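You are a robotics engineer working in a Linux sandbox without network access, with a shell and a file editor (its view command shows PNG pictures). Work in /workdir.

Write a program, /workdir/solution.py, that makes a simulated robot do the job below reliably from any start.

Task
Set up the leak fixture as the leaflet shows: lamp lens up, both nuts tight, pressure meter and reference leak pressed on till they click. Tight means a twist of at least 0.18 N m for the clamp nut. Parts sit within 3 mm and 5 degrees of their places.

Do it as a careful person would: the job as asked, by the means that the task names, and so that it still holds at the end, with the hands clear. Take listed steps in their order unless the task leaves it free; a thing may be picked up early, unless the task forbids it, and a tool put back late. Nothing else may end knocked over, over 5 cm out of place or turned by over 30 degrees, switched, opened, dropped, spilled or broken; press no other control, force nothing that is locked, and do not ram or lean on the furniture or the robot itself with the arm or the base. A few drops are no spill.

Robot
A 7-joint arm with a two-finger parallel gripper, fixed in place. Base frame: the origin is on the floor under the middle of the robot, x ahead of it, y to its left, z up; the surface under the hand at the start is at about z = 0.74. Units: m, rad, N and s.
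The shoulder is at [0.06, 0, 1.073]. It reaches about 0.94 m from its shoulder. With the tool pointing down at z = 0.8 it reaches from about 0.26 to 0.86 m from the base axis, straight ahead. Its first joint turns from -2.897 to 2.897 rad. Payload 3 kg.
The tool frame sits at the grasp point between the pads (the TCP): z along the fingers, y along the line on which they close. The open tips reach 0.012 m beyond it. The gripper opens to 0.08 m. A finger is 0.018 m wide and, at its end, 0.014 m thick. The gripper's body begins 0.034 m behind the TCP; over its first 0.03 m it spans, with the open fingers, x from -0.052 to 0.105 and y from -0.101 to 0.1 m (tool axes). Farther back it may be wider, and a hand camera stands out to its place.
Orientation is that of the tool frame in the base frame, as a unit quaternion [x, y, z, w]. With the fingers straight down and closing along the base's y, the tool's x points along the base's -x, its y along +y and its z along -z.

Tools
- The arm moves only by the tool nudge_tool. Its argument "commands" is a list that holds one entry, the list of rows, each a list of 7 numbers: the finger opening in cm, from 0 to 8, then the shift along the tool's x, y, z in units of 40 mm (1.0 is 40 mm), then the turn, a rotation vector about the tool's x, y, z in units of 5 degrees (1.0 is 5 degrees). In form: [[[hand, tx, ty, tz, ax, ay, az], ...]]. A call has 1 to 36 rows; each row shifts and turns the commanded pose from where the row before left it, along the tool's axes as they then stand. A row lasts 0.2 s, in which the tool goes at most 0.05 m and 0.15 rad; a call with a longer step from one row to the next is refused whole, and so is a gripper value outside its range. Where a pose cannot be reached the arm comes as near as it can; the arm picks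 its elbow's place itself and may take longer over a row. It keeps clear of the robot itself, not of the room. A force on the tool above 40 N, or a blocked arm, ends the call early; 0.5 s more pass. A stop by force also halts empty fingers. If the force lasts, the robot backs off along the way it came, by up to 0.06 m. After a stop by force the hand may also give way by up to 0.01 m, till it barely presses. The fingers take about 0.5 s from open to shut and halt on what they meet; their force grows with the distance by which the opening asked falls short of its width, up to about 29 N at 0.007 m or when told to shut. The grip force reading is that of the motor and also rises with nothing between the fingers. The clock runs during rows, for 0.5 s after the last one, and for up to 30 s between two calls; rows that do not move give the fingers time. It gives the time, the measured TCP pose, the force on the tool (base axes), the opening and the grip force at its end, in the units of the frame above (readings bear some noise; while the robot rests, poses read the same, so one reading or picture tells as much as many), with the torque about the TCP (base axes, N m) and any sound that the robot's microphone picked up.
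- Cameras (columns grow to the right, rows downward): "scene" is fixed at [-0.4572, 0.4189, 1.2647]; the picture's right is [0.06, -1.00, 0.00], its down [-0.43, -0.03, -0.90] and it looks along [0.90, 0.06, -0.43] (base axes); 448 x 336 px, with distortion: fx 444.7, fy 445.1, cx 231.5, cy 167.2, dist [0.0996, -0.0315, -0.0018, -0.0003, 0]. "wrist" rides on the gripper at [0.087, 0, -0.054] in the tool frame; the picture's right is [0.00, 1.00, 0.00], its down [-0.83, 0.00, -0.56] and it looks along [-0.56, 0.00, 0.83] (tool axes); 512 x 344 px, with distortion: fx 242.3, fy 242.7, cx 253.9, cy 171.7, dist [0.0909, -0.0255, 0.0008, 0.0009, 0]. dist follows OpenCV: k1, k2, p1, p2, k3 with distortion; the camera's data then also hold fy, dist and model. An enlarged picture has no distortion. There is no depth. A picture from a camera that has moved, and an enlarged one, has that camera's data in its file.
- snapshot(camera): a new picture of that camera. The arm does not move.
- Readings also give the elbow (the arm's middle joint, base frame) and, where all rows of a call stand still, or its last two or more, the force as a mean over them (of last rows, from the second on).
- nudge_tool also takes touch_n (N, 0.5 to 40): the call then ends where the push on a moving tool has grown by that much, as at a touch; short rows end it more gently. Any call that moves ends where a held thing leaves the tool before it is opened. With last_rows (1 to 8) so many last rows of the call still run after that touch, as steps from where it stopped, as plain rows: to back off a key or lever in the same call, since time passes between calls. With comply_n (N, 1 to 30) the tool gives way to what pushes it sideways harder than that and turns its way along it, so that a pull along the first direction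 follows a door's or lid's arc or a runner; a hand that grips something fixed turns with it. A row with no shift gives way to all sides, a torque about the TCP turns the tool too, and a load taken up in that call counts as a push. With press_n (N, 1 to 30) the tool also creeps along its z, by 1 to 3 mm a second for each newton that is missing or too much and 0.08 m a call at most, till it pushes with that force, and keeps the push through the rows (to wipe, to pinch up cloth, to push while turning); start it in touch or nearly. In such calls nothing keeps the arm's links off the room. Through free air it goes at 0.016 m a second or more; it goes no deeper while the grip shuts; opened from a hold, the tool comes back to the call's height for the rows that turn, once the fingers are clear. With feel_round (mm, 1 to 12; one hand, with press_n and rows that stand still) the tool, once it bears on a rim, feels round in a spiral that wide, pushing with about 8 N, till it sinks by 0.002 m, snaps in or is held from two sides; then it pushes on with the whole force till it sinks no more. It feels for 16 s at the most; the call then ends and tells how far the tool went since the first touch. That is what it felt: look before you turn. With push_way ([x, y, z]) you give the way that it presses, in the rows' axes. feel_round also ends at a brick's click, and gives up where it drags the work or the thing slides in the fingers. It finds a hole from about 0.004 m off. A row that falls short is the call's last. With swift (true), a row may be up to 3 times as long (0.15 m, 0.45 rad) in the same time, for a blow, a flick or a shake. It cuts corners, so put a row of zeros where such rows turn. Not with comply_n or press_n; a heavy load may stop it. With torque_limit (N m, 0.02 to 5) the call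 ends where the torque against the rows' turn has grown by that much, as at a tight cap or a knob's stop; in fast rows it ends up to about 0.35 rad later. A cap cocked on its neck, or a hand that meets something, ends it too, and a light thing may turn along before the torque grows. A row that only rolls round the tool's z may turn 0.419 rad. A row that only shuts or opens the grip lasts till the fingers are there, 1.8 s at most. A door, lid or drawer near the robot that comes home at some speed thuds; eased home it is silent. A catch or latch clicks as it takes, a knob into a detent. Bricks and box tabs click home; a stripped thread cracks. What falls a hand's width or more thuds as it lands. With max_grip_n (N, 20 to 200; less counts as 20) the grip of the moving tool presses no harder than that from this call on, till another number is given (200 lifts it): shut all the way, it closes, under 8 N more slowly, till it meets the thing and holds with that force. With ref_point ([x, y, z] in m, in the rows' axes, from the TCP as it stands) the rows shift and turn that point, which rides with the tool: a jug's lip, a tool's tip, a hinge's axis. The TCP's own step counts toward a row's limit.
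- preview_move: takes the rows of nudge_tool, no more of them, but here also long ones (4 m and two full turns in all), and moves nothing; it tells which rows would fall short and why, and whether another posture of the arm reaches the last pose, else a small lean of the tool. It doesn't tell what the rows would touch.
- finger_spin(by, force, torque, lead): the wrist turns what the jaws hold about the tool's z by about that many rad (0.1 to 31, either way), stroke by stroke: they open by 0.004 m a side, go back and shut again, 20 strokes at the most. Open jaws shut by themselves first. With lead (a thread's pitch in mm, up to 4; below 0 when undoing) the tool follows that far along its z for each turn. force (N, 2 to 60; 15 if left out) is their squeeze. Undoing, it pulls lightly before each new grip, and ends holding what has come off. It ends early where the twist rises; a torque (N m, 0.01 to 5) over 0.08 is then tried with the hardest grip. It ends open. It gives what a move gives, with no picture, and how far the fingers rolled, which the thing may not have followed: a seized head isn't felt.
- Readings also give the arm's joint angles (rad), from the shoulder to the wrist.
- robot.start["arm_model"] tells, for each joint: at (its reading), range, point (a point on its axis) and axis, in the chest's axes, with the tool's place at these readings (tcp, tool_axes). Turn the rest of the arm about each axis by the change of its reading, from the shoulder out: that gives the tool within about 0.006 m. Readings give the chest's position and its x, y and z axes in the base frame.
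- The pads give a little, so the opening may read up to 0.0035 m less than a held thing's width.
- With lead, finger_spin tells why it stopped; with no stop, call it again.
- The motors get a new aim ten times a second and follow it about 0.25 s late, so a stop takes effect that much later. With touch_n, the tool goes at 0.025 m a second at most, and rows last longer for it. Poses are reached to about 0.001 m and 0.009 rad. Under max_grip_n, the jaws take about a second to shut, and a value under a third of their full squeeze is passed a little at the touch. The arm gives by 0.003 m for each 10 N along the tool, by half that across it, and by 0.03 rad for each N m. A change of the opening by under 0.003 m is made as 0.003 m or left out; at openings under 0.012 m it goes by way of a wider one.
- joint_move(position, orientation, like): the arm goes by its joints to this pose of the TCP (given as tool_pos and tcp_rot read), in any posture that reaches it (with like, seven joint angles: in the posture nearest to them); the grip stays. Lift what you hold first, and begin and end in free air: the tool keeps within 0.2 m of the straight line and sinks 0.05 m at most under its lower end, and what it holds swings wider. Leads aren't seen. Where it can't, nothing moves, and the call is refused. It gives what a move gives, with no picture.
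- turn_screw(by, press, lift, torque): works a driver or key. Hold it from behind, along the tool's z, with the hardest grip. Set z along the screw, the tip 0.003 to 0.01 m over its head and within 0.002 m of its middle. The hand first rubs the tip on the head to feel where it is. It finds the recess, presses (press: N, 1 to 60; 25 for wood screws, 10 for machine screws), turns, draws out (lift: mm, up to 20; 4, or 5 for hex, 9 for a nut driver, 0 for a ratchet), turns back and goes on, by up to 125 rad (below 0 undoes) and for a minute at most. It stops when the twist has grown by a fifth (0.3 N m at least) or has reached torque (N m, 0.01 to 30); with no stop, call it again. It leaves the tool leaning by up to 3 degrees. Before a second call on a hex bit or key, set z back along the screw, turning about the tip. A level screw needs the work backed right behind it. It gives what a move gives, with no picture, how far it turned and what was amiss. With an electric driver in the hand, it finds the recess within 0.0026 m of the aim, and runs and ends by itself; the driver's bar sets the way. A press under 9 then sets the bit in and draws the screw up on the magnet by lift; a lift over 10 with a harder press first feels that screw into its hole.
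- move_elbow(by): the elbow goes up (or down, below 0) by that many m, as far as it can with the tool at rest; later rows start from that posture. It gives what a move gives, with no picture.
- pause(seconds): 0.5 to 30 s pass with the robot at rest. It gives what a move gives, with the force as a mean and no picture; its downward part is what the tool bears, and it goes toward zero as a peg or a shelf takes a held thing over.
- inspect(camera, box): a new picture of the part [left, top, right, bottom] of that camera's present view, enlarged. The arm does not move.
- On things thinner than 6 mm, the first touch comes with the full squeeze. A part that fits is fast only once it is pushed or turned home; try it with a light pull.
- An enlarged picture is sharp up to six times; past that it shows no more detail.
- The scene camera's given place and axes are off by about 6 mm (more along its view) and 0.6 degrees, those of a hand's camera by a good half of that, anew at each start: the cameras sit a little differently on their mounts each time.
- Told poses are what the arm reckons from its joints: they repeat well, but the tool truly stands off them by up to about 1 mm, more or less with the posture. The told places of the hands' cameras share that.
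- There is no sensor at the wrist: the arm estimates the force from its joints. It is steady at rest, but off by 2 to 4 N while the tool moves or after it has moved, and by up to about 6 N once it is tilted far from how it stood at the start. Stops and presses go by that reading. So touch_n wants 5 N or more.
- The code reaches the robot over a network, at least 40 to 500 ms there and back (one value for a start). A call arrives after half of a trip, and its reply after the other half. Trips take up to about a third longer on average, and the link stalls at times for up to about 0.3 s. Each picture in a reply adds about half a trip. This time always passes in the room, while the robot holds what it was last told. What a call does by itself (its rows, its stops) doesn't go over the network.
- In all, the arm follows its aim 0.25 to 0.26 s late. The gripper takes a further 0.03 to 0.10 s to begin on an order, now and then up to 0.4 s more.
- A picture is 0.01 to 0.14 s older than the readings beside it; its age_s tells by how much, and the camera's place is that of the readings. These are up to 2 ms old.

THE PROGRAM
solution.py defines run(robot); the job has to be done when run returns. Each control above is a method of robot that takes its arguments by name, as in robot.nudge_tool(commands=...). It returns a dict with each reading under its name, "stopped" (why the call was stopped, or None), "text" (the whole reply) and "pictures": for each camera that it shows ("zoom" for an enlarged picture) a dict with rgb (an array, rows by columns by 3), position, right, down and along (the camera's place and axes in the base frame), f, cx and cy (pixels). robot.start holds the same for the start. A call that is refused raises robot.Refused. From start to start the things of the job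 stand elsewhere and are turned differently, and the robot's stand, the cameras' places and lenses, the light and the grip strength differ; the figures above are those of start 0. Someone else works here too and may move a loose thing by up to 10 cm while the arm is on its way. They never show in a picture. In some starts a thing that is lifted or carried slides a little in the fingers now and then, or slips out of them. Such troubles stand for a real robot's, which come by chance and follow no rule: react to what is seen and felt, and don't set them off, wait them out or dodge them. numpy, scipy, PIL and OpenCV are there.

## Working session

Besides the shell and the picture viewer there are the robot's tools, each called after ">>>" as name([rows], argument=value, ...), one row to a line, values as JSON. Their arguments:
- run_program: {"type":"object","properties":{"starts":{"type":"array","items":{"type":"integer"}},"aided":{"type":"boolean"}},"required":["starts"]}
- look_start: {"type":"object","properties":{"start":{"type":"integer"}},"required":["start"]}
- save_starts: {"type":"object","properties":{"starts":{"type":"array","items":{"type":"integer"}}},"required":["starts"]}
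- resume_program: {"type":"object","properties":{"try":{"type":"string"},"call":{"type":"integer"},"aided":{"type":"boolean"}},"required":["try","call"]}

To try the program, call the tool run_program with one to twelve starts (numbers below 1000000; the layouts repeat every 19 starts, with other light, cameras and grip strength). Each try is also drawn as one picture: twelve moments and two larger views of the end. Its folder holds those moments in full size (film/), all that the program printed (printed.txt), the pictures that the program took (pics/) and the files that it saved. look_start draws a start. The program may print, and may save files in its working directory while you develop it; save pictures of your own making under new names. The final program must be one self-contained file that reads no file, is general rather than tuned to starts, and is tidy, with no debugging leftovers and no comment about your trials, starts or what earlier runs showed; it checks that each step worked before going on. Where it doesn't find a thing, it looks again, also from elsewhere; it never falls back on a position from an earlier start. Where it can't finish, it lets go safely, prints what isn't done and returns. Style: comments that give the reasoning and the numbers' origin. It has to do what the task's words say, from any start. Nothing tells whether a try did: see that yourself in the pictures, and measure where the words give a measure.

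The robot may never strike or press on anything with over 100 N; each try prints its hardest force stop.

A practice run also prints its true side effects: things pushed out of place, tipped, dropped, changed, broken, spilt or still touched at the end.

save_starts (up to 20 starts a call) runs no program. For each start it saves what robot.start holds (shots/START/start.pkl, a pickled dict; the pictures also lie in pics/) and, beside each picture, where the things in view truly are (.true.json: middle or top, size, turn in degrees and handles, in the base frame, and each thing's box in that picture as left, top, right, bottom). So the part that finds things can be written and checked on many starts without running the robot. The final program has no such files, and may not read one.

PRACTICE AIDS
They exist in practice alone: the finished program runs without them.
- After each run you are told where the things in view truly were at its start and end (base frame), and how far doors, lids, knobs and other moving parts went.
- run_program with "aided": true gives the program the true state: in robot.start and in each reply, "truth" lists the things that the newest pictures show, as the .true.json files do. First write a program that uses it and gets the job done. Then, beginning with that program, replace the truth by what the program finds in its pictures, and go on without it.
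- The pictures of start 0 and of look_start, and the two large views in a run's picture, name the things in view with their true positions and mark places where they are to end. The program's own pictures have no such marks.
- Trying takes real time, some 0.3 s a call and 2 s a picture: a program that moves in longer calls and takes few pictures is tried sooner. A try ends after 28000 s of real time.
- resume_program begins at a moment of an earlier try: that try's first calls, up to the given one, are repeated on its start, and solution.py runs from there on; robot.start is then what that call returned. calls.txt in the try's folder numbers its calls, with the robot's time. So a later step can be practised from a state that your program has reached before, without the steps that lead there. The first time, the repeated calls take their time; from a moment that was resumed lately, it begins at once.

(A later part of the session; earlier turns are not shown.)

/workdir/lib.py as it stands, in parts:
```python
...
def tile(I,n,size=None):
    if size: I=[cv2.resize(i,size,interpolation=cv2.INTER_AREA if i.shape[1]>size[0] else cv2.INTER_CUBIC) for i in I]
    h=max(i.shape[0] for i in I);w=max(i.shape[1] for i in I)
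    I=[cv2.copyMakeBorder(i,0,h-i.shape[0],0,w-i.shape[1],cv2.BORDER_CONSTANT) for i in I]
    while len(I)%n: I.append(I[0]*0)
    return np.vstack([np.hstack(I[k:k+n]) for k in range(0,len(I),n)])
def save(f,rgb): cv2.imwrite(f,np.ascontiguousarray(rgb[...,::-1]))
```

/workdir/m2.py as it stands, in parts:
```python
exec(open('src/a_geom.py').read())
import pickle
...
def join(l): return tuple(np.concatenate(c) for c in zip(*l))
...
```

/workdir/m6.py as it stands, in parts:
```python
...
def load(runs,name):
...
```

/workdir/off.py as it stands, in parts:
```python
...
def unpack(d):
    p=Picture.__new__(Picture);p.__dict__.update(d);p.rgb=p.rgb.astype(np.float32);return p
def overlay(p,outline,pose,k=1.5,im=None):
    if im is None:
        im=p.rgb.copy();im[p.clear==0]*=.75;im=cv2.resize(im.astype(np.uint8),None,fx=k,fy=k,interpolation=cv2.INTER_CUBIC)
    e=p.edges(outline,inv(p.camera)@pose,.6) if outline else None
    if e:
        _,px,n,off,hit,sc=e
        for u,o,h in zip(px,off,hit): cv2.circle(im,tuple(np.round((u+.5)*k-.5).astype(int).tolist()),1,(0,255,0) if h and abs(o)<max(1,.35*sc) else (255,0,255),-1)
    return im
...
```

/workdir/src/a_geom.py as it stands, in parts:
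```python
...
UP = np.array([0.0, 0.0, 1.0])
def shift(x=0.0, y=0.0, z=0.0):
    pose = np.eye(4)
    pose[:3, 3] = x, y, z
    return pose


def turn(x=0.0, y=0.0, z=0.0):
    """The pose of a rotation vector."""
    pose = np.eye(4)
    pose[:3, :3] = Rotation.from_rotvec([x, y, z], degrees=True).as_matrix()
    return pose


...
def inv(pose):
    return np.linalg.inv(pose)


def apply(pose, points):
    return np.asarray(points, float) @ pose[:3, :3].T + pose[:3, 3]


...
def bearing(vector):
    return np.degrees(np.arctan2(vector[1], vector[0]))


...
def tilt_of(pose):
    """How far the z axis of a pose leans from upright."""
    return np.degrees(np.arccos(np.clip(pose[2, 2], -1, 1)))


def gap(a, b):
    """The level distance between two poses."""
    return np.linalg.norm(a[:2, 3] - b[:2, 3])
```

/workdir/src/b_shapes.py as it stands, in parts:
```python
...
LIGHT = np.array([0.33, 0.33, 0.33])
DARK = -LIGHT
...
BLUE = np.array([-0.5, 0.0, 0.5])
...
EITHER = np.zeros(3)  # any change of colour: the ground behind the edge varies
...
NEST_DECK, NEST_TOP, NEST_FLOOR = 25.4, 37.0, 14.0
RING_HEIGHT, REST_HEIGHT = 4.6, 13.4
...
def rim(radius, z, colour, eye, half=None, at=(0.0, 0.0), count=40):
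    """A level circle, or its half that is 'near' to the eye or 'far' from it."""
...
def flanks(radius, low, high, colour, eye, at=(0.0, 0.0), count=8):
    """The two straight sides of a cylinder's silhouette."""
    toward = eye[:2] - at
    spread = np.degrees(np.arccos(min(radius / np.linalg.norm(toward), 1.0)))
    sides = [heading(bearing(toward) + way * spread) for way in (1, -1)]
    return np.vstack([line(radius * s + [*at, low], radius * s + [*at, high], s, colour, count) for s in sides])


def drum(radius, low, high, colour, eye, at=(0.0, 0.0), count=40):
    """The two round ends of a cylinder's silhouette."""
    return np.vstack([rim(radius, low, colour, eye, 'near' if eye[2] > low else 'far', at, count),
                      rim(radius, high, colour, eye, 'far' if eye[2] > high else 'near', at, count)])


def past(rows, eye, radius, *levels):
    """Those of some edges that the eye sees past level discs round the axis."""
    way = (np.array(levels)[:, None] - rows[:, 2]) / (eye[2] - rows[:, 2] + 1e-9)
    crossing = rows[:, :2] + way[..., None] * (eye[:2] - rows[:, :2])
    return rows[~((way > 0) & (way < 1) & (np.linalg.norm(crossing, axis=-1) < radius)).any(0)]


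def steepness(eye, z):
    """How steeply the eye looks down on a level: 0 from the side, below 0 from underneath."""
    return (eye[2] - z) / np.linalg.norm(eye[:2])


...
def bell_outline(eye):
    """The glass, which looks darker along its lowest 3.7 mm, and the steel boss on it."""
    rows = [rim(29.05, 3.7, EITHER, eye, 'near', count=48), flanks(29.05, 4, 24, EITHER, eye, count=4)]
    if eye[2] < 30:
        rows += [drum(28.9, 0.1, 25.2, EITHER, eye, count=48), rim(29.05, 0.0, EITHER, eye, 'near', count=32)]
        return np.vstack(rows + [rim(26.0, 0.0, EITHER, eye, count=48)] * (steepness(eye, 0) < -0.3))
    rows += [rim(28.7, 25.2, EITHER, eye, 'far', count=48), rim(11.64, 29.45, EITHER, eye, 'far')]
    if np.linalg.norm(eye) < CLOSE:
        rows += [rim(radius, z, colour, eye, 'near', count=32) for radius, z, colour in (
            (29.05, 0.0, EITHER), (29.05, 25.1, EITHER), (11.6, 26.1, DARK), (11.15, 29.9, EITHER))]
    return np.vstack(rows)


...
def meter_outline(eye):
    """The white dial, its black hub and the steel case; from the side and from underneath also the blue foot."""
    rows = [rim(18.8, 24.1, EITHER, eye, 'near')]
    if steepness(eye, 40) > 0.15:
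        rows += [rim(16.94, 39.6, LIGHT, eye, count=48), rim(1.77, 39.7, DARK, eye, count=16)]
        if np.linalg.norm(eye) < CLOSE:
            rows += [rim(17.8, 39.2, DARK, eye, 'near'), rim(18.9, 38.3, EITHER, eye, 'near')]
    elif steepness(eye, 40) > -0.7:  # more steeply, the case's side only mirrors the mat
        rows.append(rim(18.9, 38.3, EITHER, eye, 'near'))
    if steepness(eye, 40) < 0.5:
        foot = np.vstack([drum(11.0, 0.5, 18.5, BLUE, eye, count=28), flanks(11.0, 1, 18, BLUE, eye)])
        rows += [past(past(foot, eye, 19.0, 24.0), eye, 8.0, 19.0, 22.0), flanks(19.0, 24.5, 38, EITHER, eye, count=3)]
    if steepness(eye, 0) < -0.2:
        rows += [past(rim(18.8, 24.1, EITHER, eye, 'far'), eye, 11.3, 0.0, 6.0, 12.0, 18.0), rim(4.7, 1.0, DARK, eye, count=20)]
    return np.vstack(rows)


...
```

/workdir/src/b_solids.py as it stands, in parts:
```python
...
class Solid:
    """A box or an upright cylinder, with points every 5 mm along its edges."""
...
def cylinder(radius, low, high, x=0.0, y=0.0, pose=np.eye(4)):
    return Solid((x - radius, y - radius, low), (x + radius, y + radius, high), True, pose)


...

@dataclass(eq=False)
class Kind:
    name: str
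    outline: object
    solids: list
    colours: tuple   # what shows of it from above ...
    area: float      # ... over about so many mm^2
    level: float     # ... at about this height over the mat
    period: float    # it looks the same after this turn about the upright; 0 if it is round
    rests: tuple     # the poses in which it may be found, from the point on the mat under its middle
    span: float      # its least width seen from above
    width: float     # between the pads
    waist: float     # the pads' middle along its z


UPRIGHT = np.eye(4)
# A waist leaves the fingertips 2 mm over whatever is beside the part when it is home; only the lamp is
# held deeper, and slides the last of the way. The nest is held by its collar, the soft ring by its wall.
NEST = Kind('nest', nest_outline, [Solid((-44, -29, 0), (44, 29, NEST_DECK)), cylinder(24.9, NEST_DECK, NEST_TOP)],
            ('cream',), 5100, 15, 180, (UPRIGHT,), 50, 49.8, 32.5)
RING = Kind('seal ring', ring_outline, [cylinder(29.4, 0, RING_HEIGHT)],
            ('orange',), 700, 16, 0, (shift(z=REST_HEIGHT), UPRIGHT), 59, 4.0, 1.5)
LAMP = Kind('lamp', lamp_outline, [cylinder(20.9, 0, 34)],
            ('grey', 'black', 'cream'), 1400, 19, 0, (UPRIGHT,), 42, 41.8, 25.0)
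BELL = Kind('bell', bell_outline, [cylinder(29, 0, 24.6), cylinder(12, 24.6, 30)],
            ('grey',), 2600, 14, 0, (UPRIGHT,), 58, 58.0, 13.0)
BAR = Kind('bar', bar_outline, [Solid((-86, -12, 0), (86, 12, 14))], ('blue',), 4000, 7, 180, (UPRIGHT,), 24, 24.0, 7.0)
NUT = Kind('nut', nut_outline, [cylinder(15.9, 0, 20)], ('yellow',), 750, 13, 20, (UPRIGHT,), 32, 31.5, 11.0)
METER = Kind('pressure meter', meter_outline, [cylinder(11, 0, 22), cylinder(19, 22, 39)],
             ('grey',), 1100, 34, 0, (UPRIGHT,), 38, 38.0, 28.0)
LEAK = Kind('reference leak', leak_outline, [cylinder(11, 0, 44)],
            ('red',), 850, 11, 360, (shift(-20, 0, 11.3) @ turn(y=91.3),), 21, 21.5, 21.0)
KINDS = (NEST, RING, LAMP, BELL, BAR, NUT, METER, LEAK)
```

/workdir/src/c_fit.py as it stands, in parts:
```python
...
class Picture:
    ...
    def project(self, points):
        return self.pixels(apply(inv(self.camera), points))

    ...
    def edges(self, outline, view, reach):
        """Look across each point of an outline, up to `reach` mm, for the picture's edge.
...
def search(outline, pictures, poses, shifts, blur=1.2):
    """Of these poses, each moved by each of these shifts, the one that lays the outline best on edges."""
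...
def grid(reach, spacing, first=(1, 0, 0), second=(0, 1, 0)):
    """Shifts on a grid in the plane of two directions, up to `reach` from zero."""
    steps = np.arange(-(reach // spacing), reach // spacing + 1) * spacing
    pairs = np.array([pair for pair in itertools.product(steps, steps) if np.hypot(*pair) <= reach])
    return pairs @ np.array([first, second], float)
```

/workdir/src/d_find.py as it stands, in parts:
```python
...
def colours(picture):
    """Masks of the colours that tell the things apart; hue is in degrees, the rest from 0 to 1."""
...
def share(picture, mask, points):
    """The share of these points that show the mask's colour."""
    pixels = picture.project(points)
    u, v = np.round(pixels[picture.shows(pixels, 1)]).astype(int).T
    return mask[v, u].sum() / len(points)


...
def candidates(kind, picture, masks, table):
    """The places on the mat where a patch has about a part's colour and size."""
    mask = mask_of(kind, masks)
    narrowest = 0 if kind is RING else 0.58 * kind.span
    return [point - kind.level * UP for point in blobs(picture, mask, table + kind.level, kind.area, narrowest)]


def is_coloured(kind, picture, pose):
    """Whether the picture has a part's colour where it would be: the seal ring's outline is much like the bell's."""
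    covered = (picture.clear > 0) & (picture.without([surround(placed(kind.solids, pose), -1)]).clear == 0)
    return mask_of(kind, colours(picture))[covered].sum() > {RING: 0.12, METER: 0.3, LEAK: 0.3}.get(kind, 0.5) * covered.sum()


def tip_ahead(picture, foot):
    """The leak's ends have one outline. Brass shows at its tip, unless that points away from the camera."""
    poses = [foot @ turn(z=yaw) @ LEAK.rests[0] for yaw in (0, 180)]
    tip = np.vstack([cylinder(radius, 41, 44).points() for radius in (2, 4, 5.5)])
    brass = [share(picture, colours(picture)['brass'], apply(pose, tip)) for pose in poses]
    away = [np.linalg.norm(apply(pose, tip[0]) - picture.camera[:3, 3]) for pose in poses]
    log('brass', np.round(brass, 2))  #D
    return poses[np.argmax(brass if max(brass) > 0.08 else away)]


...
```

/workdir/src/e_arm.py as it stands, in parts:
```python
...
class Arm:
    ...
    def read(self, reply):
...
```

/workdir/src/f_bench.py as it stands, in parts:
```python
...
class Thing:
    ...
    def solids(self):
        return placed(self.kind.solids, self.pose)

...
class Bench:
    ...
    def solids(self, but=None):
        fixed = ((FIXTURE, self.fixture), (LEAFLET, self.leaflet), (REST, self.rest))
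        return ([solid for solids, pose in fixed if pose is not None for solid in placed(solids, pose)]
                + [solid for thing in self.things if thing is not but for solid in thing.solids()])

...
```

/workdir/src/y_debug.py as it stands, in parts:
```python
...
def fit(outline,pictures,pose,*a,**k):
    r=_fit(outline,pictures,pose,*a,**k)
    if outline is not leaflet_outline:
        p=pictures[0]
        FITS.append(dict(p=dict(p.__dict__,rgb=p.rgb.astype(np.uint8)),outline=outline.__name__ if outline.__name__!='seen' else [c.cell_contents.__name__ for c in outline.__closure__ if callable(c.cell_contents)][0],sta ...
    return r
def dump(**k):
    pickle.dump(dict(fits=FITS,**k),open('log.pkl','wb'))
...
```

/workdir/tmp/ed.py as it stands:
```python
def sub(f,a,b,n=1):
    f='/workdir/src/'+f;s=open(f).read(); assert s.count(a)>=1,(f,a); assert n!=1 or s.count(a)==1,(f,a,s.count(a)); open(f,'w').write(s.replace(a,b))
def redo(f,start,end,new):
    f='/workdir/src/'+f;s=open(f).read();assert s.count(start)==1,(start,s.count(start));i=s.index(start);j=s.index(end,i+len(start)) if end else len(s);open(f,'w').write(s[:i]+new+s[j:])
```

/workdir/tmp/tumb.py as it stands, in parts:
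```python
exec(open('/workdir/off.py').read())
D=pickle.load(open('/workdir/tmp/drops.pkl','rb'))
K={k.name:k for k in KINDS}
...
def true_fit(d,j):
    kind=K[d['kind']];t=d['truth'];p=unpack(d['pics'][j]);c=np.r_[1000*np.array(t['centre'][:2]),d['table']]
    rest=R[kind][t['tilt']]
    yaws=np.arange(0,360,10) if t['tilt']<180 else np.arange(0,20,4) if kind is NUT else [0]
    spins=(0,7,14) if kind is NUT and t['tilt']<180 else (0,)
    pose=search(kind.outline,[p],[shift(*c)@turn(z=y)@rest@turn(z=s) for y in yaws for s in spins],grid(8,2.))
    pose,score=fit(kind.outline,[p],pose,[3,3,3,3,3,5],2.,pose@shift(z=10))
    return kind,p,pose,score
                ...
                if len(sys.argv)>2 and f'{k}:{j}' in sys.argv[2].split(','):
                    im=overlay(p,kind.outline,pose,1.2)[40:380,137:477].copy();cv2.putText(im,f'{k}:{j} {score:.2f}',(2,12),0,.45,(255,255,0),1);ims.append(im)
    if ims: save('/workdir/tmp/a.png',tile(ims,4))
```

```bash
cd /workdir && cat > tmp/e1.py <<'EOF'
exec(open('/workdir/tmp/ed.py').read())
sub('b_shapes.py',"""        return np.vstack(rows + [rim(26.0, 0.0, EITHER, eye, count=48)] * (steepness(eye, 0) < -0.3))
""","""        if steepness(eye, 0) < -0.3:
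            rows.append(rim(26.0, 0.0, EITHER, eye, count=48))
        return np.vstack(rows)
""")
EOF
python3 tmp/e1.py; python3 tmp/tumb.py "pressure meter,nut,lamp,bell" 55:1,69:2,78:1,56:1,70:1,74:2,71:1,64:1,67:1,58:1,63:1,54:1
```

```text
4:0 t180 0.71 | 4:1 t180 0.76 | 4:2 t180 0.86 | 6:0 t180 0.82 | 6:1 t180 0.92 | 6:2 t180 0.92 | 17:0 t38 0.93 | 17:1 t38 1.00 | 17:2 t38 1.00 | 39:0 t180 0.82 | 39:1 t180 0.89 | 50:0 t180 0.88 | 50:1 t180 0.92 | 50:2 t180 0.91 | 54:0 t90 0.90 | 54:1 t90 0.83 | 54:2 t90 0.92 | 55:0 t71 0.92 | 55:1 t71 0.81 | 55:2 t71 0.43 | 56:0 t180 0.91 | 56:1 t180 0.89 | 56:2 t180 0.97 | 57:0 t180 0.86 | 57:1 t180 0.96 | 58:0 t180 0.88 | 58:1 t180 0.88 | 58:2 t180 0.79 | 60:0 t180 0.91 | 60:1 t180 0.91 | 60:2 t180 0.96 | 63:0 t180 0.76 | 63:1 t180 0.62 | 63:2 t180 0.10 | 64:0 t71 0.97 | 64:1 t71 0.61 | 64:2 t71 0.84 | 65:0 t180 1.00 | 65:1 t180 0.89 | 65:2 t180 0.99 | 67:0 t90 0.81 | 67:1 t90 0.84 | 68:0 t180 0.77 | 68:1 t180 0.59 | 68:2 t180 0.84 | 69:0 t71 0.76 | 69:1 t71 0.71 | 69:2 t71 0.90 | 70:0 t90 0.94 | 70:1 t90 1.00 | 70:2 t90 0.97 | 71:0 t38 1.00 | 71:1 t38 0.97 | 71:2 t38 0.97 | 74:0 t90 1.00 | 74:1 t90 0.99 | 74:2 t90 0.69 | 75:0 t90 0.96 | 75:1 t90 0.99 | 75:2 t90 1.00 | 76:0 t180 0.95 | 76:1 t180 0.95 | 76:2 t180 0.83 | 78:0 t180 0.78 | 78:1 t180 0.82 | 78:2 t180 0.83 | 81:0 t90 0.85 | 
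```

View /workdir/tmp/a.png

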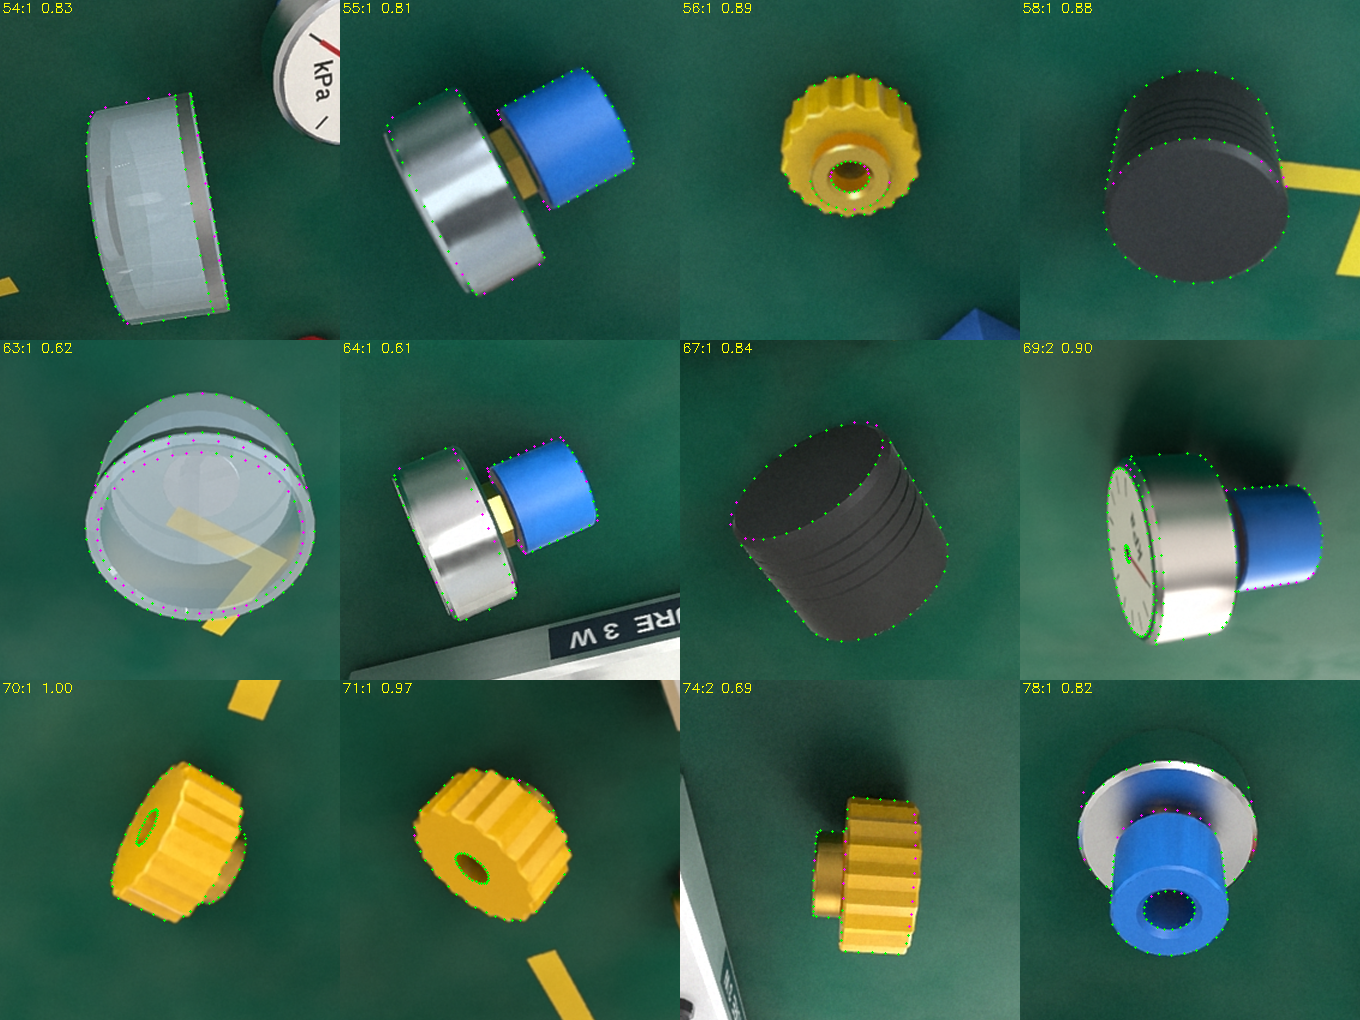

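```bash
cd /workdir && cat > tmp/cal_t.py <<'EOF'
__name__='x'
exec(open('/workdir/tmp/tumb.py').read())
def scan(kind,tilts,make,values,label):
    cases=[]
    for k,d in enumerate(D):
        if d['kind']==kind.name and d['truth']['tilt'] in tilts:
            for j in range(len(d['pics'])):
                _,p,pose,score=true_fit(d,j)
                if score>.55: cases.append((p,pose))
    for label,make,values in zip(label,make,values):
        out=[]
        for v in values:
            n=t=0
            for p,pose in cases:
                e=p.edges(lambda eye:make(eye,v),inv(p.camera)@pose,.6)
                if e: n+=(e[4]&(np.abs(e[3])<max(1,.25*e[5]))).sum();t+=len(e[4])
            out.append(f'{v:.1f}:{n/max(t,1):.2f}')
        print(label,' '.join(out))
scan(BELL,[180],[lambda e,v:rim(v,0,EITHER,e,'near'),lambda e,v:rim(v,0,EITHER,e,'far')],[np.arange(24,28.6,.3)]*2,['in near','in far'])
scan(METER,[71],[lambda e,v:rim(11,v,BLUE,e,'near'),lambda e,v:rim(18.8,v,EITHER,e,'near'),lambda e,v:rim(18.9,v,EITHER,e,'near'),lambda e,v:flanks(v,1,18,BLUE,e),lambda e,v:flanks(v,25,38,EITHER,e),lambda e,v:rim(11,v,BLUE,e,'far' if e[2]>0 else 'near')],[np.arange(17,21,.3),np.arange(22,26,.3),np.arange(37,41,.3),np.arange(10,12,.2),np.arange(18,20,.2),np.arange(-1.5,2,.3)],['foot top','case low','case top','foot r','case r','foot low'])
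scan(METER,[180],[lambda e,v:rim(v,1,DARK,e),lambda e,v:rim(v,0,EITHER,e)],[np.arange(4,8,.3)]*2,['bore','chamfer'])
scan(LAMP,[180,90],[lambda e,v:rim(v,0,EITHER,e,'near')],[np.arange(19,21.3,.2)],['lamp'])
EOF
python3 tmp/cal_t.py
```

```text
in near 24.0:0.09 24.3:0.08 24.6:0.11 24.9:0.11 25.2:0.15 25.5:0.47 25.8:0.55 26.1:0.46 26.4:0.78 26.7:0.71 27.0:0.40 27.3:0.25 27.6:0.24 27.9:0.24 28.2:0.29 28.5:0.22
in far 24.0:0.31 24.3:0.51 24.6:0.62 24.9:0.57 25.2:0.47 25.5:0.33 25.8:0.24 26.1:0.45 26.4:0.66 26.7:0.57 27.0:0.27 27.3:0.08 27.6:0.23 27.9:0.31 28.2:0.23 28.5:0.83
foot top 17.0:0.02 17.3:0.02 17.6:0.10 17.9:0.14 18.2:0.02 18.5:0.02 18.8:0.04 19.1:0.02 19.4:0.04 19.7:0.09 20.0:0.08 20.3:0.03 20.6:0.02 20.9:0.04
case low 22.0:0.14 22.3:0.23 22.6:0.28 22.9:0.30 23.2:0.29 23.5:0.29 23.8:0.55 24.1:0.85 24.4:0.52 24.7:0.14 25.0:0.15 25.3:0.13 25.6:0.07 25.9:0.08
case top 37.0:0.15 37.3:0.18 37.6:0.22 37.9:0.42 38.2:0.75 38.5:0.63 38.8:0.32 39.1:0.39 39.4:0.50 39.7:0.42 40.0:0.36 40.3:0.36 40.6:0.17 40.9:0.12
foot r 10.0:0.00 10.2:0.02 10.4:0.04 10.6:0.27 10.8:0.70 11.0:0.77 11.2:0.73 11.4:0.08 11.6:0.00 11.8:0.00
case r 18.0:0.22 18.2:0.17 18.4:0.21 18.6:0.41 18.8:0.65 19.0:0.60 19.2:0.33 19.4:0.05 19.6:0.02 19.8:0.01
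foot low -1.5:0.03 -1.2:0.03 -0.9:0.03 -0.6:0.03 -0.3:0.04 0.0:0.04 0.3:0.03 0.6:0.05 0.9:0.05 1.2:0.05 1.5:0.03 1.8:0.03
bore 4.0:0.17 4.3:0.23 4.6:0.66 4.9:0.88 5.2:0.32 5.5:0.13 5.8:0.22 6.1:0.23 6.4:0.20 6.7:0.12 7.0:0.07 7.3:0.05 7.6:0.08 7.9:0.08
chamfer 4.0:0.27 4.3:0.28 4.6:0.26 4.9:0.22 5.2:0.18 5.5:0.33 5.8:0.63 6.1:0.88 6.4:0.53 6.7:0.01 7.0:0.03 7.3:0.00 7.6:0.00 7.9:0.00
lamp 19.0:0.03 19.2:0.03 19.4:0.16 19.6:0.51 19.8:0.74 20.0:0.81 20.2:0.73 20.4:0.50 20.6:0.23 20.8:0.09 21.0:0.06 21.2:0.06
```

```bash
cd /workdir && python3 - <<'EOF'
s=open('tmp/cal_t.py').read()
s=s[:s.index('scan(BELL')]
s+='''scan(METER,[71],[lambda e,v:rim(11,v,BLUE,e,'far' if e[2]>v else 'near'),lambda e,v:rim(11,v,BLUE,e,'near' if e[2]>v else 'far')],[np.arange(17,21,.3),np.arange(-1.5,2,.3)],['foot top','foot low'])'''
exec(s)
EOF
```

```text
foot top 17.0:0.12 17.3:0.07 17.6:0.16 17.9:0.25 18.2:0.19 18.5:0.11 18.8:0.09 19.1:0.03 19.4:0.01 19.7:0.00 20.0:0.00 20.3:0.00 20.6:0.00 20.9:0.00
foot low -1.5:0.00 -1.2:0.00 -0.9:0.00 -0.6:0.00 -0.3:0.00 0.0:0.18 0.3:0.64 0.6:0.74 0.9:0.35 1.2:0.14 1.5:0.08 1.8:0.06
```

```bash
cd /workdir && grep -h " brass " runs/03[345]_*/log.txt | sed 's/.*\[//; s/\]//' | awk '{a=($1<$2)?$1:$2; b=($1<$2)?$2:$1; print a, b}' | sort -n | uniq -c | tail -25; grep -h " brass " runs/03[345]_*/log.txt | wc -l
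```

```text
      1 0. 0.32
      1 0. 0.38
      1 0. 0.46
      1 0. 0.48
      1 0. 0.49
      1 0. 0.53
      2 0. 0.56
      1 0. 0.68
      1 0. 0.73
      1 0. 0.75
      1 0. 0.76
      1 0. 0.79
      1 0. 0.81
      2 0. 0.84
      1 0. 0.85
      1 0. 0.86
      3 0. 0.87
      3 0. 0.88
      3 0. 0.89
      2 0. 0.9
      2 0. 0.91
      2 0. 0.92
      2 0. 0.93
      1 0.01 0.02
      1 0.02 0.27
78
```

```bash
cd /workdir && cat > tmp/e2.py <<'EOF'
exec(open('/workdir/tmp/ed.py').read())
sub('b_shapes.py',"rim(26.0, 0.0, EITHER, eye, count=48)","rim(26.5, 0.0, EITHER, eye, count=48)")
sub('b_shapes.py',"""        foot = np.vstack([drum(11.0, 0.5, 18.5, BLUE, eye, count=28), flanks(11.0, 1, 18, BLUE, eye)])
""","""        foot = np.vstack([rim(11.0, 0.5, BLUE, eye, 'near' if eye[2] > 0 else 'far'), flanks(11.0, 1, 18, BLUE, eye)])
""")
sub('b_shapes.py',"""        rows += [past(past(foot, eye, 19.0, 24.0), eye, 8.0, 19.0, 22.0), flanks(19.0, 24.5, 38, EITHER, eye, count=3)]
""","""        rows += [past(foot, eye, 19.0, 24.0), flanks(18.9, 24.5, 38, EITHER, eye, count=3)]
""")
sub('b_shapes.py',"rim(4.7, 1.0, DARK, eye, count=20)","rim(4.85, 1.0, DARK, eye, count=20)")
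sub('a_geom.py','''def gap(a, b):''','''def is_lying(pose):
    return 20 < tilt_of(pose) < 160


def gap(a, b):''')
redo('b_solids.py',"@dataclass(eq=False)\nclass Kind:",None,'''@dataclass(eq=False)
class Kind:
    name: str
    outline: object
    solids: list
    colours: tuple   # what shows of it from above ...
    area: float      # ... over about so many mm^2
    level: float     # ... at about this height over the mat
    span: float      # its least width seen from above
    period: float    # it looks the same after this turn about its z; 0 if it is round
    width: float     # between the pads
    waist: float     # the pads' middle along its z
    rests: tuple     # the poses in which it is laid out, from the point on the mat under its middle ...
    tumbles: tuple = ()  # ... and those in which it may come to lie after a fall


def toppled(tilt, middle, height):
    """A rest in which a part leans by `tilt`, and the point `middle` along its z is `height` over the mat."""
    return shift(z=height) @ turn(y=tilt) @ shift(z=-middle)


UPRIGHT = np.eye(4)
# A waist leaves the fingertips 2 mm over whatever is beside the part when it is home; only the lamp is
# held deeper, and slides the last of the way. The nest is held by its collar, the soft ring by its wall.
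NEST = Kind('nest', nest_outline, [Solid((-44, -29, 0), (44, 29, NEST_DECK)), cylinder(24.9, NEST_DECK, NEST_TOP)],
            ('cream',), area=5100, level=15, span=50, period=180, width=49.8, waist=32.5, rests=(UPRIGHT,))
RING = Kind('seal ring', ring_outline, [cylinder(29.4, 0, RING_HEIGHT)],
            ('orange',), area=700, level=16, span=59, period=0, width=4.0, waist=1.5,
            rests=(shift(z=REST_HEIGHT), UPRIGHT))
LAMP = Kind('lamp', lamp_outline, [cylinder(20.9, 0, 34)],
            ('grey', 'black', 'cream'), area=1400, level=19, span=36, period=0, width=41.8, waist=25.0,
            rests=(UPRIGHT,), tumbles=(toppled(90, 17, 21), toppled(180, 17, 17)))
BELL = Kind('bell', bell_outline, [cylinder(29, 0, 24.6), cylinder(12, 24.6, 30)],
            ('grey',), area=2600, level=14, span=45, period=0, width=58.0, waist=13.0,
            rests=(UPRIGHT,), tumbles=(toppled(90, 15, 29), toppled(180, 15, 11)))
BAR = Kind('bar', bar_outline, [Solid((-86, -12, 0), (86, 12, 14))],
           ('blue',), area=4000, level=7, span=24, period=180, width=24.0, waist=7.0, rests=(UPRIGHT,))
NUT = Kind('nut', nut_outline, [cylinder(9, 0, 6.4), cylinder(15.9, 6.4, 20)],
           ('yellow',), area=750, level=13, span=26, period=20, width=31.5, waist=11.0,
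           rests=(UPRIGHT,), tumbles=(toppled(38, 10, 13), toppled(90, 10, 16), toppled(180, 10, 10)))
METER = Kind('pressure meter', meter_outline, [cylinder(11, 0, 22), cylinder(19, 22, 39)],
             ('grey', 'blue'), area=1100, level=28, span=28, period=0, width=38.0, waist=28.0,
             rests=(UPRIGHT,), tumbles=(toppled(71, 19.5, 16.6), toppled(180, 19.5, 19.5)))
LEAK = Kind('reference leak', leak_outline, [cylinder(11, 0, 44)],
            ('red',), area=850, level=11, span=21, period=0, width=21.5, waist=21.0,
            rests=(toppled(91.3, 20, 10.85),), tumbles=(UPRIGHT,))
KINDS = (NEST, RING, LAMP, BELL, BAR, NUT, METER, LEAK)
''')
redo('d_find.py',"def tip_ahead(",None,'''def end_for_end(kind, picture, pose):
    """The lamp's two ends have much the same outline, and so have the leak's. Whether a pose has them the
    wrong way round shows at the end that faces the camera: only the top has a yellow chip, or a brass tip."""
    length = 2 * kind.solids[0].half[2]
    top_faces = apply(inv(pose), picture.camera[:3, 3])[2] > length / 2
    end = apply(pose, grid(5, 1.0) + length * top_faces * UP)
    log('brass', top_faces, round(share(picture, colours(picture)['brass'], end), 2))  #D
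    return (share(picture, colours(picture)['brass'], end) > 0.08) != top_faces


def locate(kind, rest, picture, point, reach, yaws=None):
    """A part that rests this way within `reach` of a point on the mat: its pose, and how well the picture bears that out."""
    lying = is_lying(rest)
    if yaws is None:
        yaws = np.arange(0, 360 if lying else max(kind.period, 1), 10.0 if lying else 2.0 if kind is BAR else 4.0)
    spins = (0, 7, 14) if kind is NUT and lying else (0,)
    poses = [shift(*point) @ turn(z=yaw) @ rest @ turn(z=spin) for yaw in yaws for spin in spins]
    pose = search(kind.outline, [picture], poses, grid(reach, 2.0))
    if kind in (LAMP, LEAK) and end_for_end(kind, picture, pose):
        if not lying:
            return pose, 0.0
        pose = pose @ inv(rest) @ turn(z=180) @ rest
    foot = shift(*(pose @ inv(rest))[:3, 3]) @ turn(z=bearing(pose[:3, 2]) * lying)
    slack = [3, 3, 1.5, 0, 2 * (kind is NUT and lying), 4 * (lying or kind.period > 0)]
    pose, score = fit(kind.outline, [picture], pose, slack, 2.0, foot)
    return pose, score * is_coloured(kind, picture, pose)


def recognise(kinds, picture, point, reach, near=None):
    """Which of these kinds of part is near a point on the mat: pose, score, kind and rest. It is looked for
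    as it is laid out, at about the bearings `near` if those are known, and if in doubt also as it may have fallen."""
    found = [(*locate(kind, rest, picture, point, reach, near), kind, rest) for kind in kinds for rest in kind.rests]
    if max(entry[1] for entry in found) < 0.9:
        for kind in kinds:
            for rest in kind.tumbles:
                pose, score = locate(kind, rest, picture, point, reach)
                found.append((pose, score - 0.04, kind, rest))
    log('recognise', [(k.name, round(tilt_of(r)), round(float(s), 2)) for _, s, k, r in found])  #D
    return max(found, key=lambda entry: entry[1])
''')
EOF
python3 tmp/e2.py
cat > tmp/tumb2.py <<'EOF'
exec(open('/workdir/off.py').read())
import time
D=pickle.load(open('/workdir/tmp/drops.pkl','rb'))
K={k.name:k for k in KINDS}
LOG=[]
def log(*a): LOG.append(a)
ims=[]
for k,d in enumerate(D):
    kind=K[d['kind']];t=d['truth'];c=np.r_[1000*np.array(t['centre'][:2]),d['table']]
    out=f"{k} {kind.name[:6]} t{t['tilt']}:";bad=False
    w=unpack(d['wide']);m=colours(w)
    kinds=(LAMP,BELL,METER) if 'grey' in kind.colours else (kind,)
    cs=[np.linalg.norm(q-c) for kk in kinds for q in candidates(kk,w,m,d['table'])]
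    dist=min(cs+[999]);out+=f' cand {dist:.0f}';bad|=dist>14
    for j,p in enumerate(d['pics']):
        p=unpack(p);LOG.clear()
        pose,score,kk,rest=recognise(kinds if j==0 else (kind,),p,c+[3,-4,0],18. if j==0 else 14.)
        wrong=kk is not kind or abs(tilt_of(rest)-t['tilt'])>5
        bad|=wrong or score<.7
        out+=f" | {'WRONG '*int(wrong)}{score:.2f} {[(a[:3],b,c_) for a,b,c_ in LOG[-1][1] if c_>score-.2] if wrong or score<.7 else ''}"
        if (wrong or score<.6) and len(ims)<12:
            im=overlay(p,kk.outline,pose,1.2)[40:380,137:477].copy();cv2.putText(im,f'{k}:{j} {score:.2f}',(2,12),0,.45,(255,255,0),1);ims.append(im)
    if bad or len(sys.argv)>1: print(out)
if ims: save('/workdir/tmp/a.png',tile(ims,4))
EOF
time python3 tmp/tumb2.py
```

```text
2 pressu t0: cand 4 | 0.46 [('pre', 0, 0.46), ('lam', 180, 0.27), ('bel', 90, 0.26), ('pre', 71, 0.31)] | 0.90  | 0.89 
3 lamp t0: cand 1 | 0.98  | 0.98  | WRONG 0.83 [('lam', 180, 0.83)]
8 pressu t0: cand 3 | WRONG 0.29 [('pre', 0, 0.28), ('lam', 90, 0.2), ('lam', 180, 0.29), ('bel', 90, 0.2), ('pre', 71, 0.22), ('pre', 180, 0.16)] | 0.85  | 0.89 
9 lamp t0: cand 0 | 0.95  | 0.96  | WRONG 0.64 [('lam', 180, 0.64)]
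13 pressu t0: cand 3 | WRONG 0.33 [('pre', 0, 0.29), ('lam', 180, 0.33), ('bel', 90, 0.17), ('pre', 71, 0.33), ('pre', 180, 0.14)] | 0.89  | 0.90 
14 lamp t0: cand 1 | 1.00  | 0.99  | WRONG 0.62 [('lam', 90, 0.46), ('lam', 180, 0.62)]
19 pressu t0: cand 4 | 0.44 [('pre', 0, 0.44), ('lam', 90, 0.24), ('lam', 180, 0.27), ('pre', 71, 0.39)] | 0.92  | 0.95 
20 lamp t0: cand 1 | 1.00  | 1.00  | WRONG 0.71 [('lam', 180, 0.71)]
24 pressu t0: cand 2 | WRONG 0.37 [('pre', 0, 0.34), ('lam', 180, 0.33), ('pre', 71, 0.37)] | 0.92  | 0.90 
25 lamp t0: cand 0 | 0.98  | 1.00  | WRONG 0.61 [('lam', 180, 0.61)]
29 pressu t0: cand 3 | 0.43 [('pre', 0, 0.43), ('lam', 180, 0.3), ('pre', 71, 0.28)] | 0.94  | 0.91 
30 lamp t0: cand 1 | 0.99  | 0.98  | WRONG 0.77 [('lam', 180, 0.77)]
39 nut t180: cand 2 | 0.64 [('nut', 0, 0.63), ('nut', 180, 0.64)] | 0.85 
40 pressu t0: cand 4 | WRONG 0.36 [('pre', 0, 0.29), ('lam', 180, 0.32), ('pre', 71, 0.36)] | 0.94  | 0.91 
41 lamp t0: cand 1 | 0.96  | 0.99  | WRONG 0.66 [('lam', 180, 0.66)]
46 pressu t0: cand 3 | WRONG 0.32 [('pre', 0, 0.26), ('lam', 90, 0.23), ('lam', 180, 0.16), ('bel', 90, 0.2), ('pre', 71, 0.32), ('pre', 180, 0.16)] | 0.90  | 0.89 
47 lamp t0: cand 1 | 0.99  | 0.98  | WRONG 0.70 [('lam', 180, 0.7)]
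52 pressu t0: cand 3 | 0.33 [('pre', 0, 0.33), ('lam', 180, 0.3), ('pre', 71, 0.23), ('pre', 180, 0.14)] | 0.88  | 0.90 
53 lamp t0: cand 1 | 0.99  | 0.99  | WRONG 0.78 [('lam', 180, 0.78)]
55 pressu t71: cand 5 | 0.92  | 0.85  | 0.45 [('pre', 71, 0.45)]
58 lamp t180: cand 1 | 0.68 [('lam', 180, 0.68)] | 0.70 [('lam', 180, 0.7)] | 0.73 
59 pressu t0: cand 3 | WRONG 0.33 [('pre', 0, 0.33), ('bel', 90, 0.17), ('pre', 71, 0.33), ('pre', 180, 0.2)] | 0.87  | 0.91 
63 bell t180: cand 1 | 0.87  | 0.86  | WRONG 0.00 [('bel', 0, 0.0), ('bel', 90, -0.04), ('bel', 180, -0.04)]
67 lamp t90: cand 4 | 0.67 [('lam', 90, 0.67)] | 0.77 
72 lamp t0: cand 1 | 0.96  | 0.95  | WRONG 0.72 [('lam', 180, 0.72)]
76 lamp t180: cand 0 | 0.67 [('lam', 180, 0.67)] | 0.70 [('lam', 180, 0.7)] | 0.74 
77 bell t43: cand 309 | WRONG 0.51 [('bel', 0, 0.51), ('lam', 90, 0.32), ('lam', 180, 0.32), ('bel', 180, 0.32)]
82 bell t0: cand 170 | 0.56 [('bel', 0, 0.56)] | WRONG 0.41 [('bel', 0, 0.22), ('bel', 90, 0.33), ('bel', 180, 0.41)]
real	1m15.500s
user	1m14.112s
sys	0m2.041s
```

View /workdir/tmp/a.png

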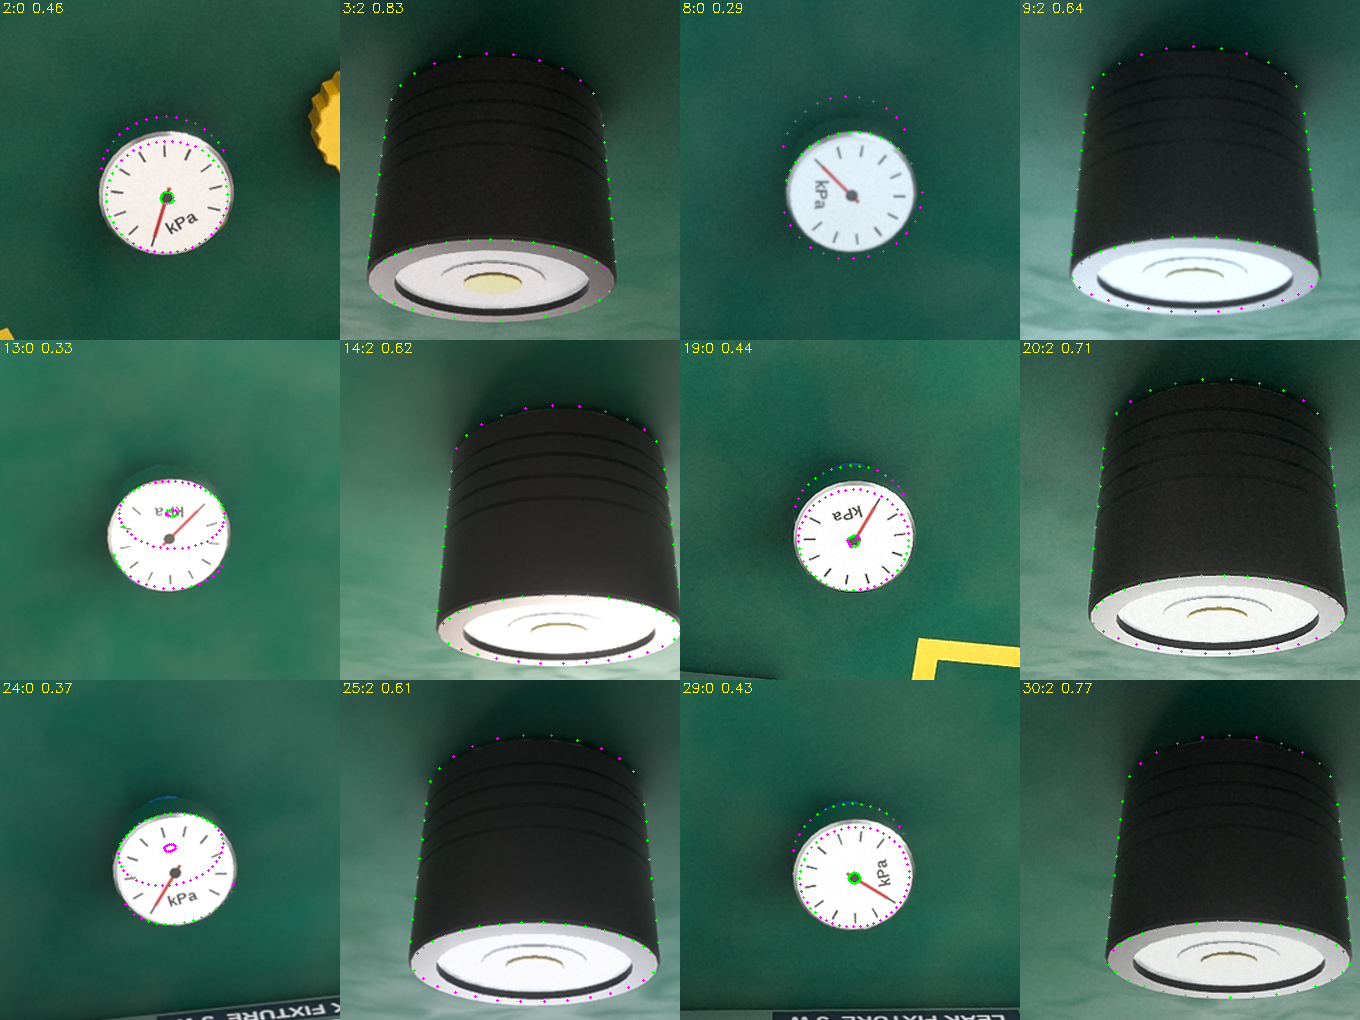

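```bash
cd /workdir && grep -n -A12 "def meter_outline" src_old3/b_shapes.py; grep -n -A10 "def lamp_outline" src_old3/b_shapes.py; grep -h "identify" runs/035_*/log.txt | grep -o "'pressure meter', [0-9.]*" | awk '$3>0.3{printf "%s ",$3}'
```

```text
154:def meter_outline(eye):
155-    """The white dial, its black hub and the steel case. The blue foot is left out: it merges with its port."""
156-    rows = [rim(16.94, 39.6, LIGHT, eye, count=48), rim(1.77, 39.7, DARK, eye, count=16), rim(18.8, 24.1, EITHER, eye, 'near')]
157-    if np.linalg.norm(eye) < CLOSE:
158-        rows += [rim(17.8, 39.2, DARK, eye, 'near'), rim(18.9, 38.3, EITHER, eye, 'near')]
159-    return np.vstack(rows)
160-
161-
162-def leak_outline(eye):
163-    """z runs from the socket's mouth to the brass tip. Seen end on, the mouth merges with its port."""
164-    steepness = (eye[2] - 40) / np.linalg.norm(eye[:2])
165-    end_on = steepness > 2
166-    shoulder = (10.4, 39.1) if abs(steepness) > 1 else (9.5, 40.0)  # the two edges of a chamfer
121:def lamp_outline(eye):
122-    return np.vstack([drum(20.8, 0.4, 33.6, EITHER, eye, count=28), rim(16.4, 32.8, LIGHT, eye, 'far'),
123-                      rim(16.4, 34.1, LIGHT, eye, 'near'), rim(5.0, 33.6, YELLOW, eye, count=20)])
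124-
125-
126-def bell_outline(eye):
127-    """The glass, which looks darker along its lowest 3.7 mm, and the steel boss on it."""
128-    rows = [rim(29.05, 3.7, EITHER, eye, 'near', count=48), rim(28.7, 25.2, EITHER, eye, 'far', count=48),
129-            flanks(29.05, 4, 24, EITHER, eye, count=4), rim(11.64, 29.45, EITHER, eye, 'far')]
130-    if np.linalg.norm(eye) < CLOSE:
131-        rows += [rim(radius, z, colour, eye, 'near', count=32) for radius, z, colour in (
0.95 0.33 0.88 0.72 0.33 0.4 0.38 0.36 0.99 0.44 0.34 0.63 0.32 0.85 0.81 0.35 0.36 0.88 0.69 0.33 0.82 0.32 0.61 0.35 0.86 0.33 
```

```bash
cd /workdir && cat > tmp/mfar.py <<'EOF'
exec(open('/workdir/off.py').read())
D=pickle.load(open('/workdir/tmp/drops.pkl','rb'))
C=[]
for d in D:
    if d['kind']=='pressure meter' and d['truth']['tilt']==0: C.append((d['pics'][0],shift(*(1000*np.array(d['truth']['centre'][:2])),d['table'])))
for f in sorted(glob.glob('/workdir/runs/03[345]_*/log.pkl')):
    F=pickle.load(open(f,'rb'))['fits']
    near=[x for x in F if x['outline']=='meter_outline' and x['score']>.6]
    if not near: continue
    for x in F:
        if x['outline']=='meter_outline' and np.linalg.norm((x['p']['camera']-x['pose'])[:3,3])>220 and any(gap(x['pose'],n['pose'])<8 for n in near): C.append((x['p'],x['pose']))
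pickle.dump(C,open('/workdir/tmp/mfar.pkl','wb'))
print(len(C))
ims=[]
for p,pose in C[::max(1,len(C)//30)][:30]:
    p=unpack(p);u=p.project(apply(pose,[0,0,39])).astype(int);im=np.pad(p.rgb,((100,100),(100,100),(0,0)))[u[1]+20:u[1]+180,u[0]+20:u[0]+180].astype(np.uint8).copy()
    cv2.putText(im,'%d'%np.linalg.norm((p.camera-pose)[:3,3]),(2,12),0,.45,(255,255,0),1);ims.append(im)
save('/workdir/tmp/a.png',tile(ims,8))
EOF
python3 tmp/mfar.py
```

```text
38
```

View /workdir/tmp/a.png

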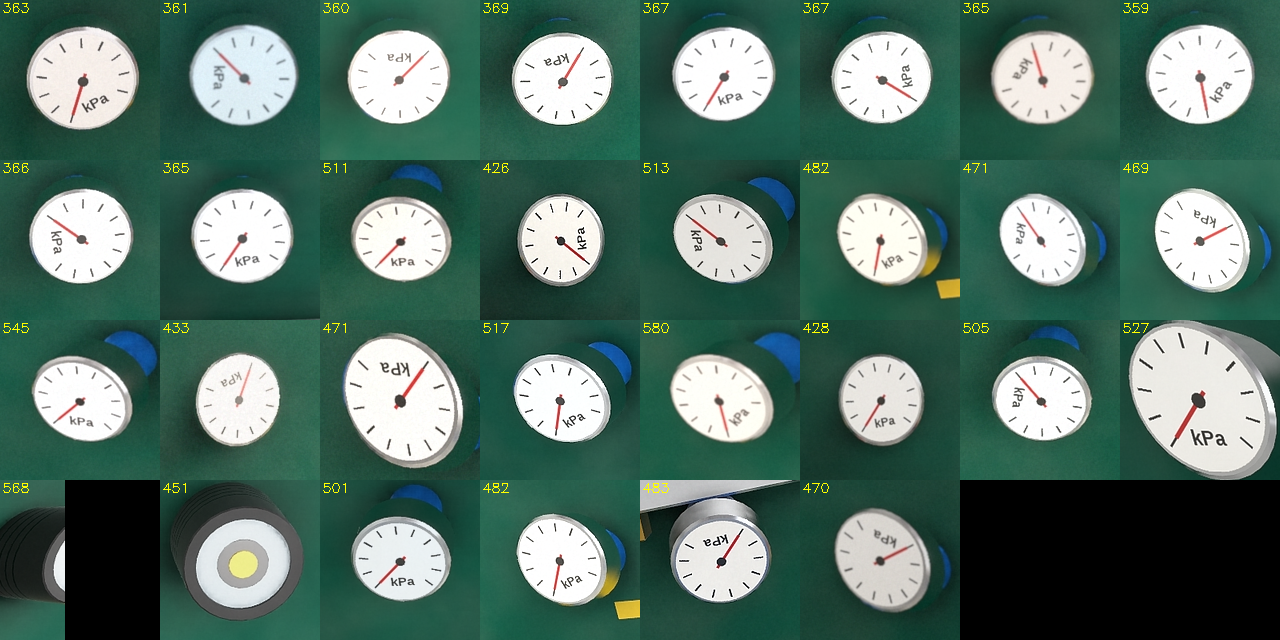

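```bash
cd /workdir && cat > tmp/mfar2.py <<'EOF'
exec(open('/workdir/off.py').read())
C=pickle.load(open('/workdir/tmp/mfar.pkl','rb'))
P=[unpack(p) for p,_ in C]
def make(rn,rf,low):
    def o(eye):
        rows=[rim(rn,38.3,LIGHT,eye,'near',count=48),rim(rf,39.0,LIGHT,eye,'far',count=48),rim(1.77,39.7,DARK,eye,count=16)]
        if low: rows.append(rim(18.8,24.1,EITHER,eye,'near',count=20))
        return np.vstack(rows)
    return o
for rn,rf,low in [(18.9,17.2,0),(18.9,17.6,0),(18.9,18,0),(18.9,18.4,0),(18.9,18.8,0),(18.6,17.6,0),(18.6,18,0),(18.6,18.4,0),(18.9,18,1)]:
    o=make(rn,rf,low);S=[];Z=[]
    for p,(_,pose) in zip(P,C):
        q=search(o,[p],[shift(*pose[:2,3],pose[2,3])],grid(8,2.));r,s=fit(o,[p],q,[3,3,1.5,0,0,0],2.);S.append(s);Z.append(r[2,3]-740)
    print(rn,rf,low,np.sort(S).round(2)[:12],np.mean(S).round(2),np.mean(Z).round(1))
EOF
python3 tmp/mfar2.py
```

```text
18.9 17.2 0 [0.41 0.47 0.56 0.56 0.59 0.59 0.59 0.6  0.6  0.61 0.63 0.63] 0.7 0.9
18.9 17.6 0 [0.27 0.47 0.64 0.68 0.72 0.73 0.77 0.82 0.85 0.85 0.85 0.87] 0.88 1.8
18.9 18 0 [0.25 0.47 0.7  0.73 0.73 0.78 0.82 0.85 0.85 0.87 0.87 0.88] 0.91 0.9
18.9 18.4 0 [0.22 0.47 0.67 0.67 0.7  0.7  0.73 0.75 0.8  0.83 0.83 0.85] 0.88 -0.3
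18.9 18.8 0 [0.23 0.47 0.62 0.62 0.63 0.63 0.63 0.64 0.65 0.66 0.66 0.67] 0.71 -0.1
18.6 17.6 0 [0.32 0.43 0.48 0.59 0.63 0.65 0.66 0.71 0.73 0.78 0.8  0.82] 0.84 2.4
18.6 18 0 [0.27 0.43 0.65 0.65 0.73 0.75 0.75 0.76 0.8  0.8  0.82 0.85] 0.88 1.6
18.6 18.4 0 [0.23 0.43 0.66 0.67 0.67 0.67 0.73 0.77 0.77 0.77 0.8  0.82] 0.82 0.7
18.9 18 1 [0.31 0.47 0.73 0.73 0.73 0.77 0.78 0.78 0.81 0.81 0.82 0.84] 0.86 0.8
```

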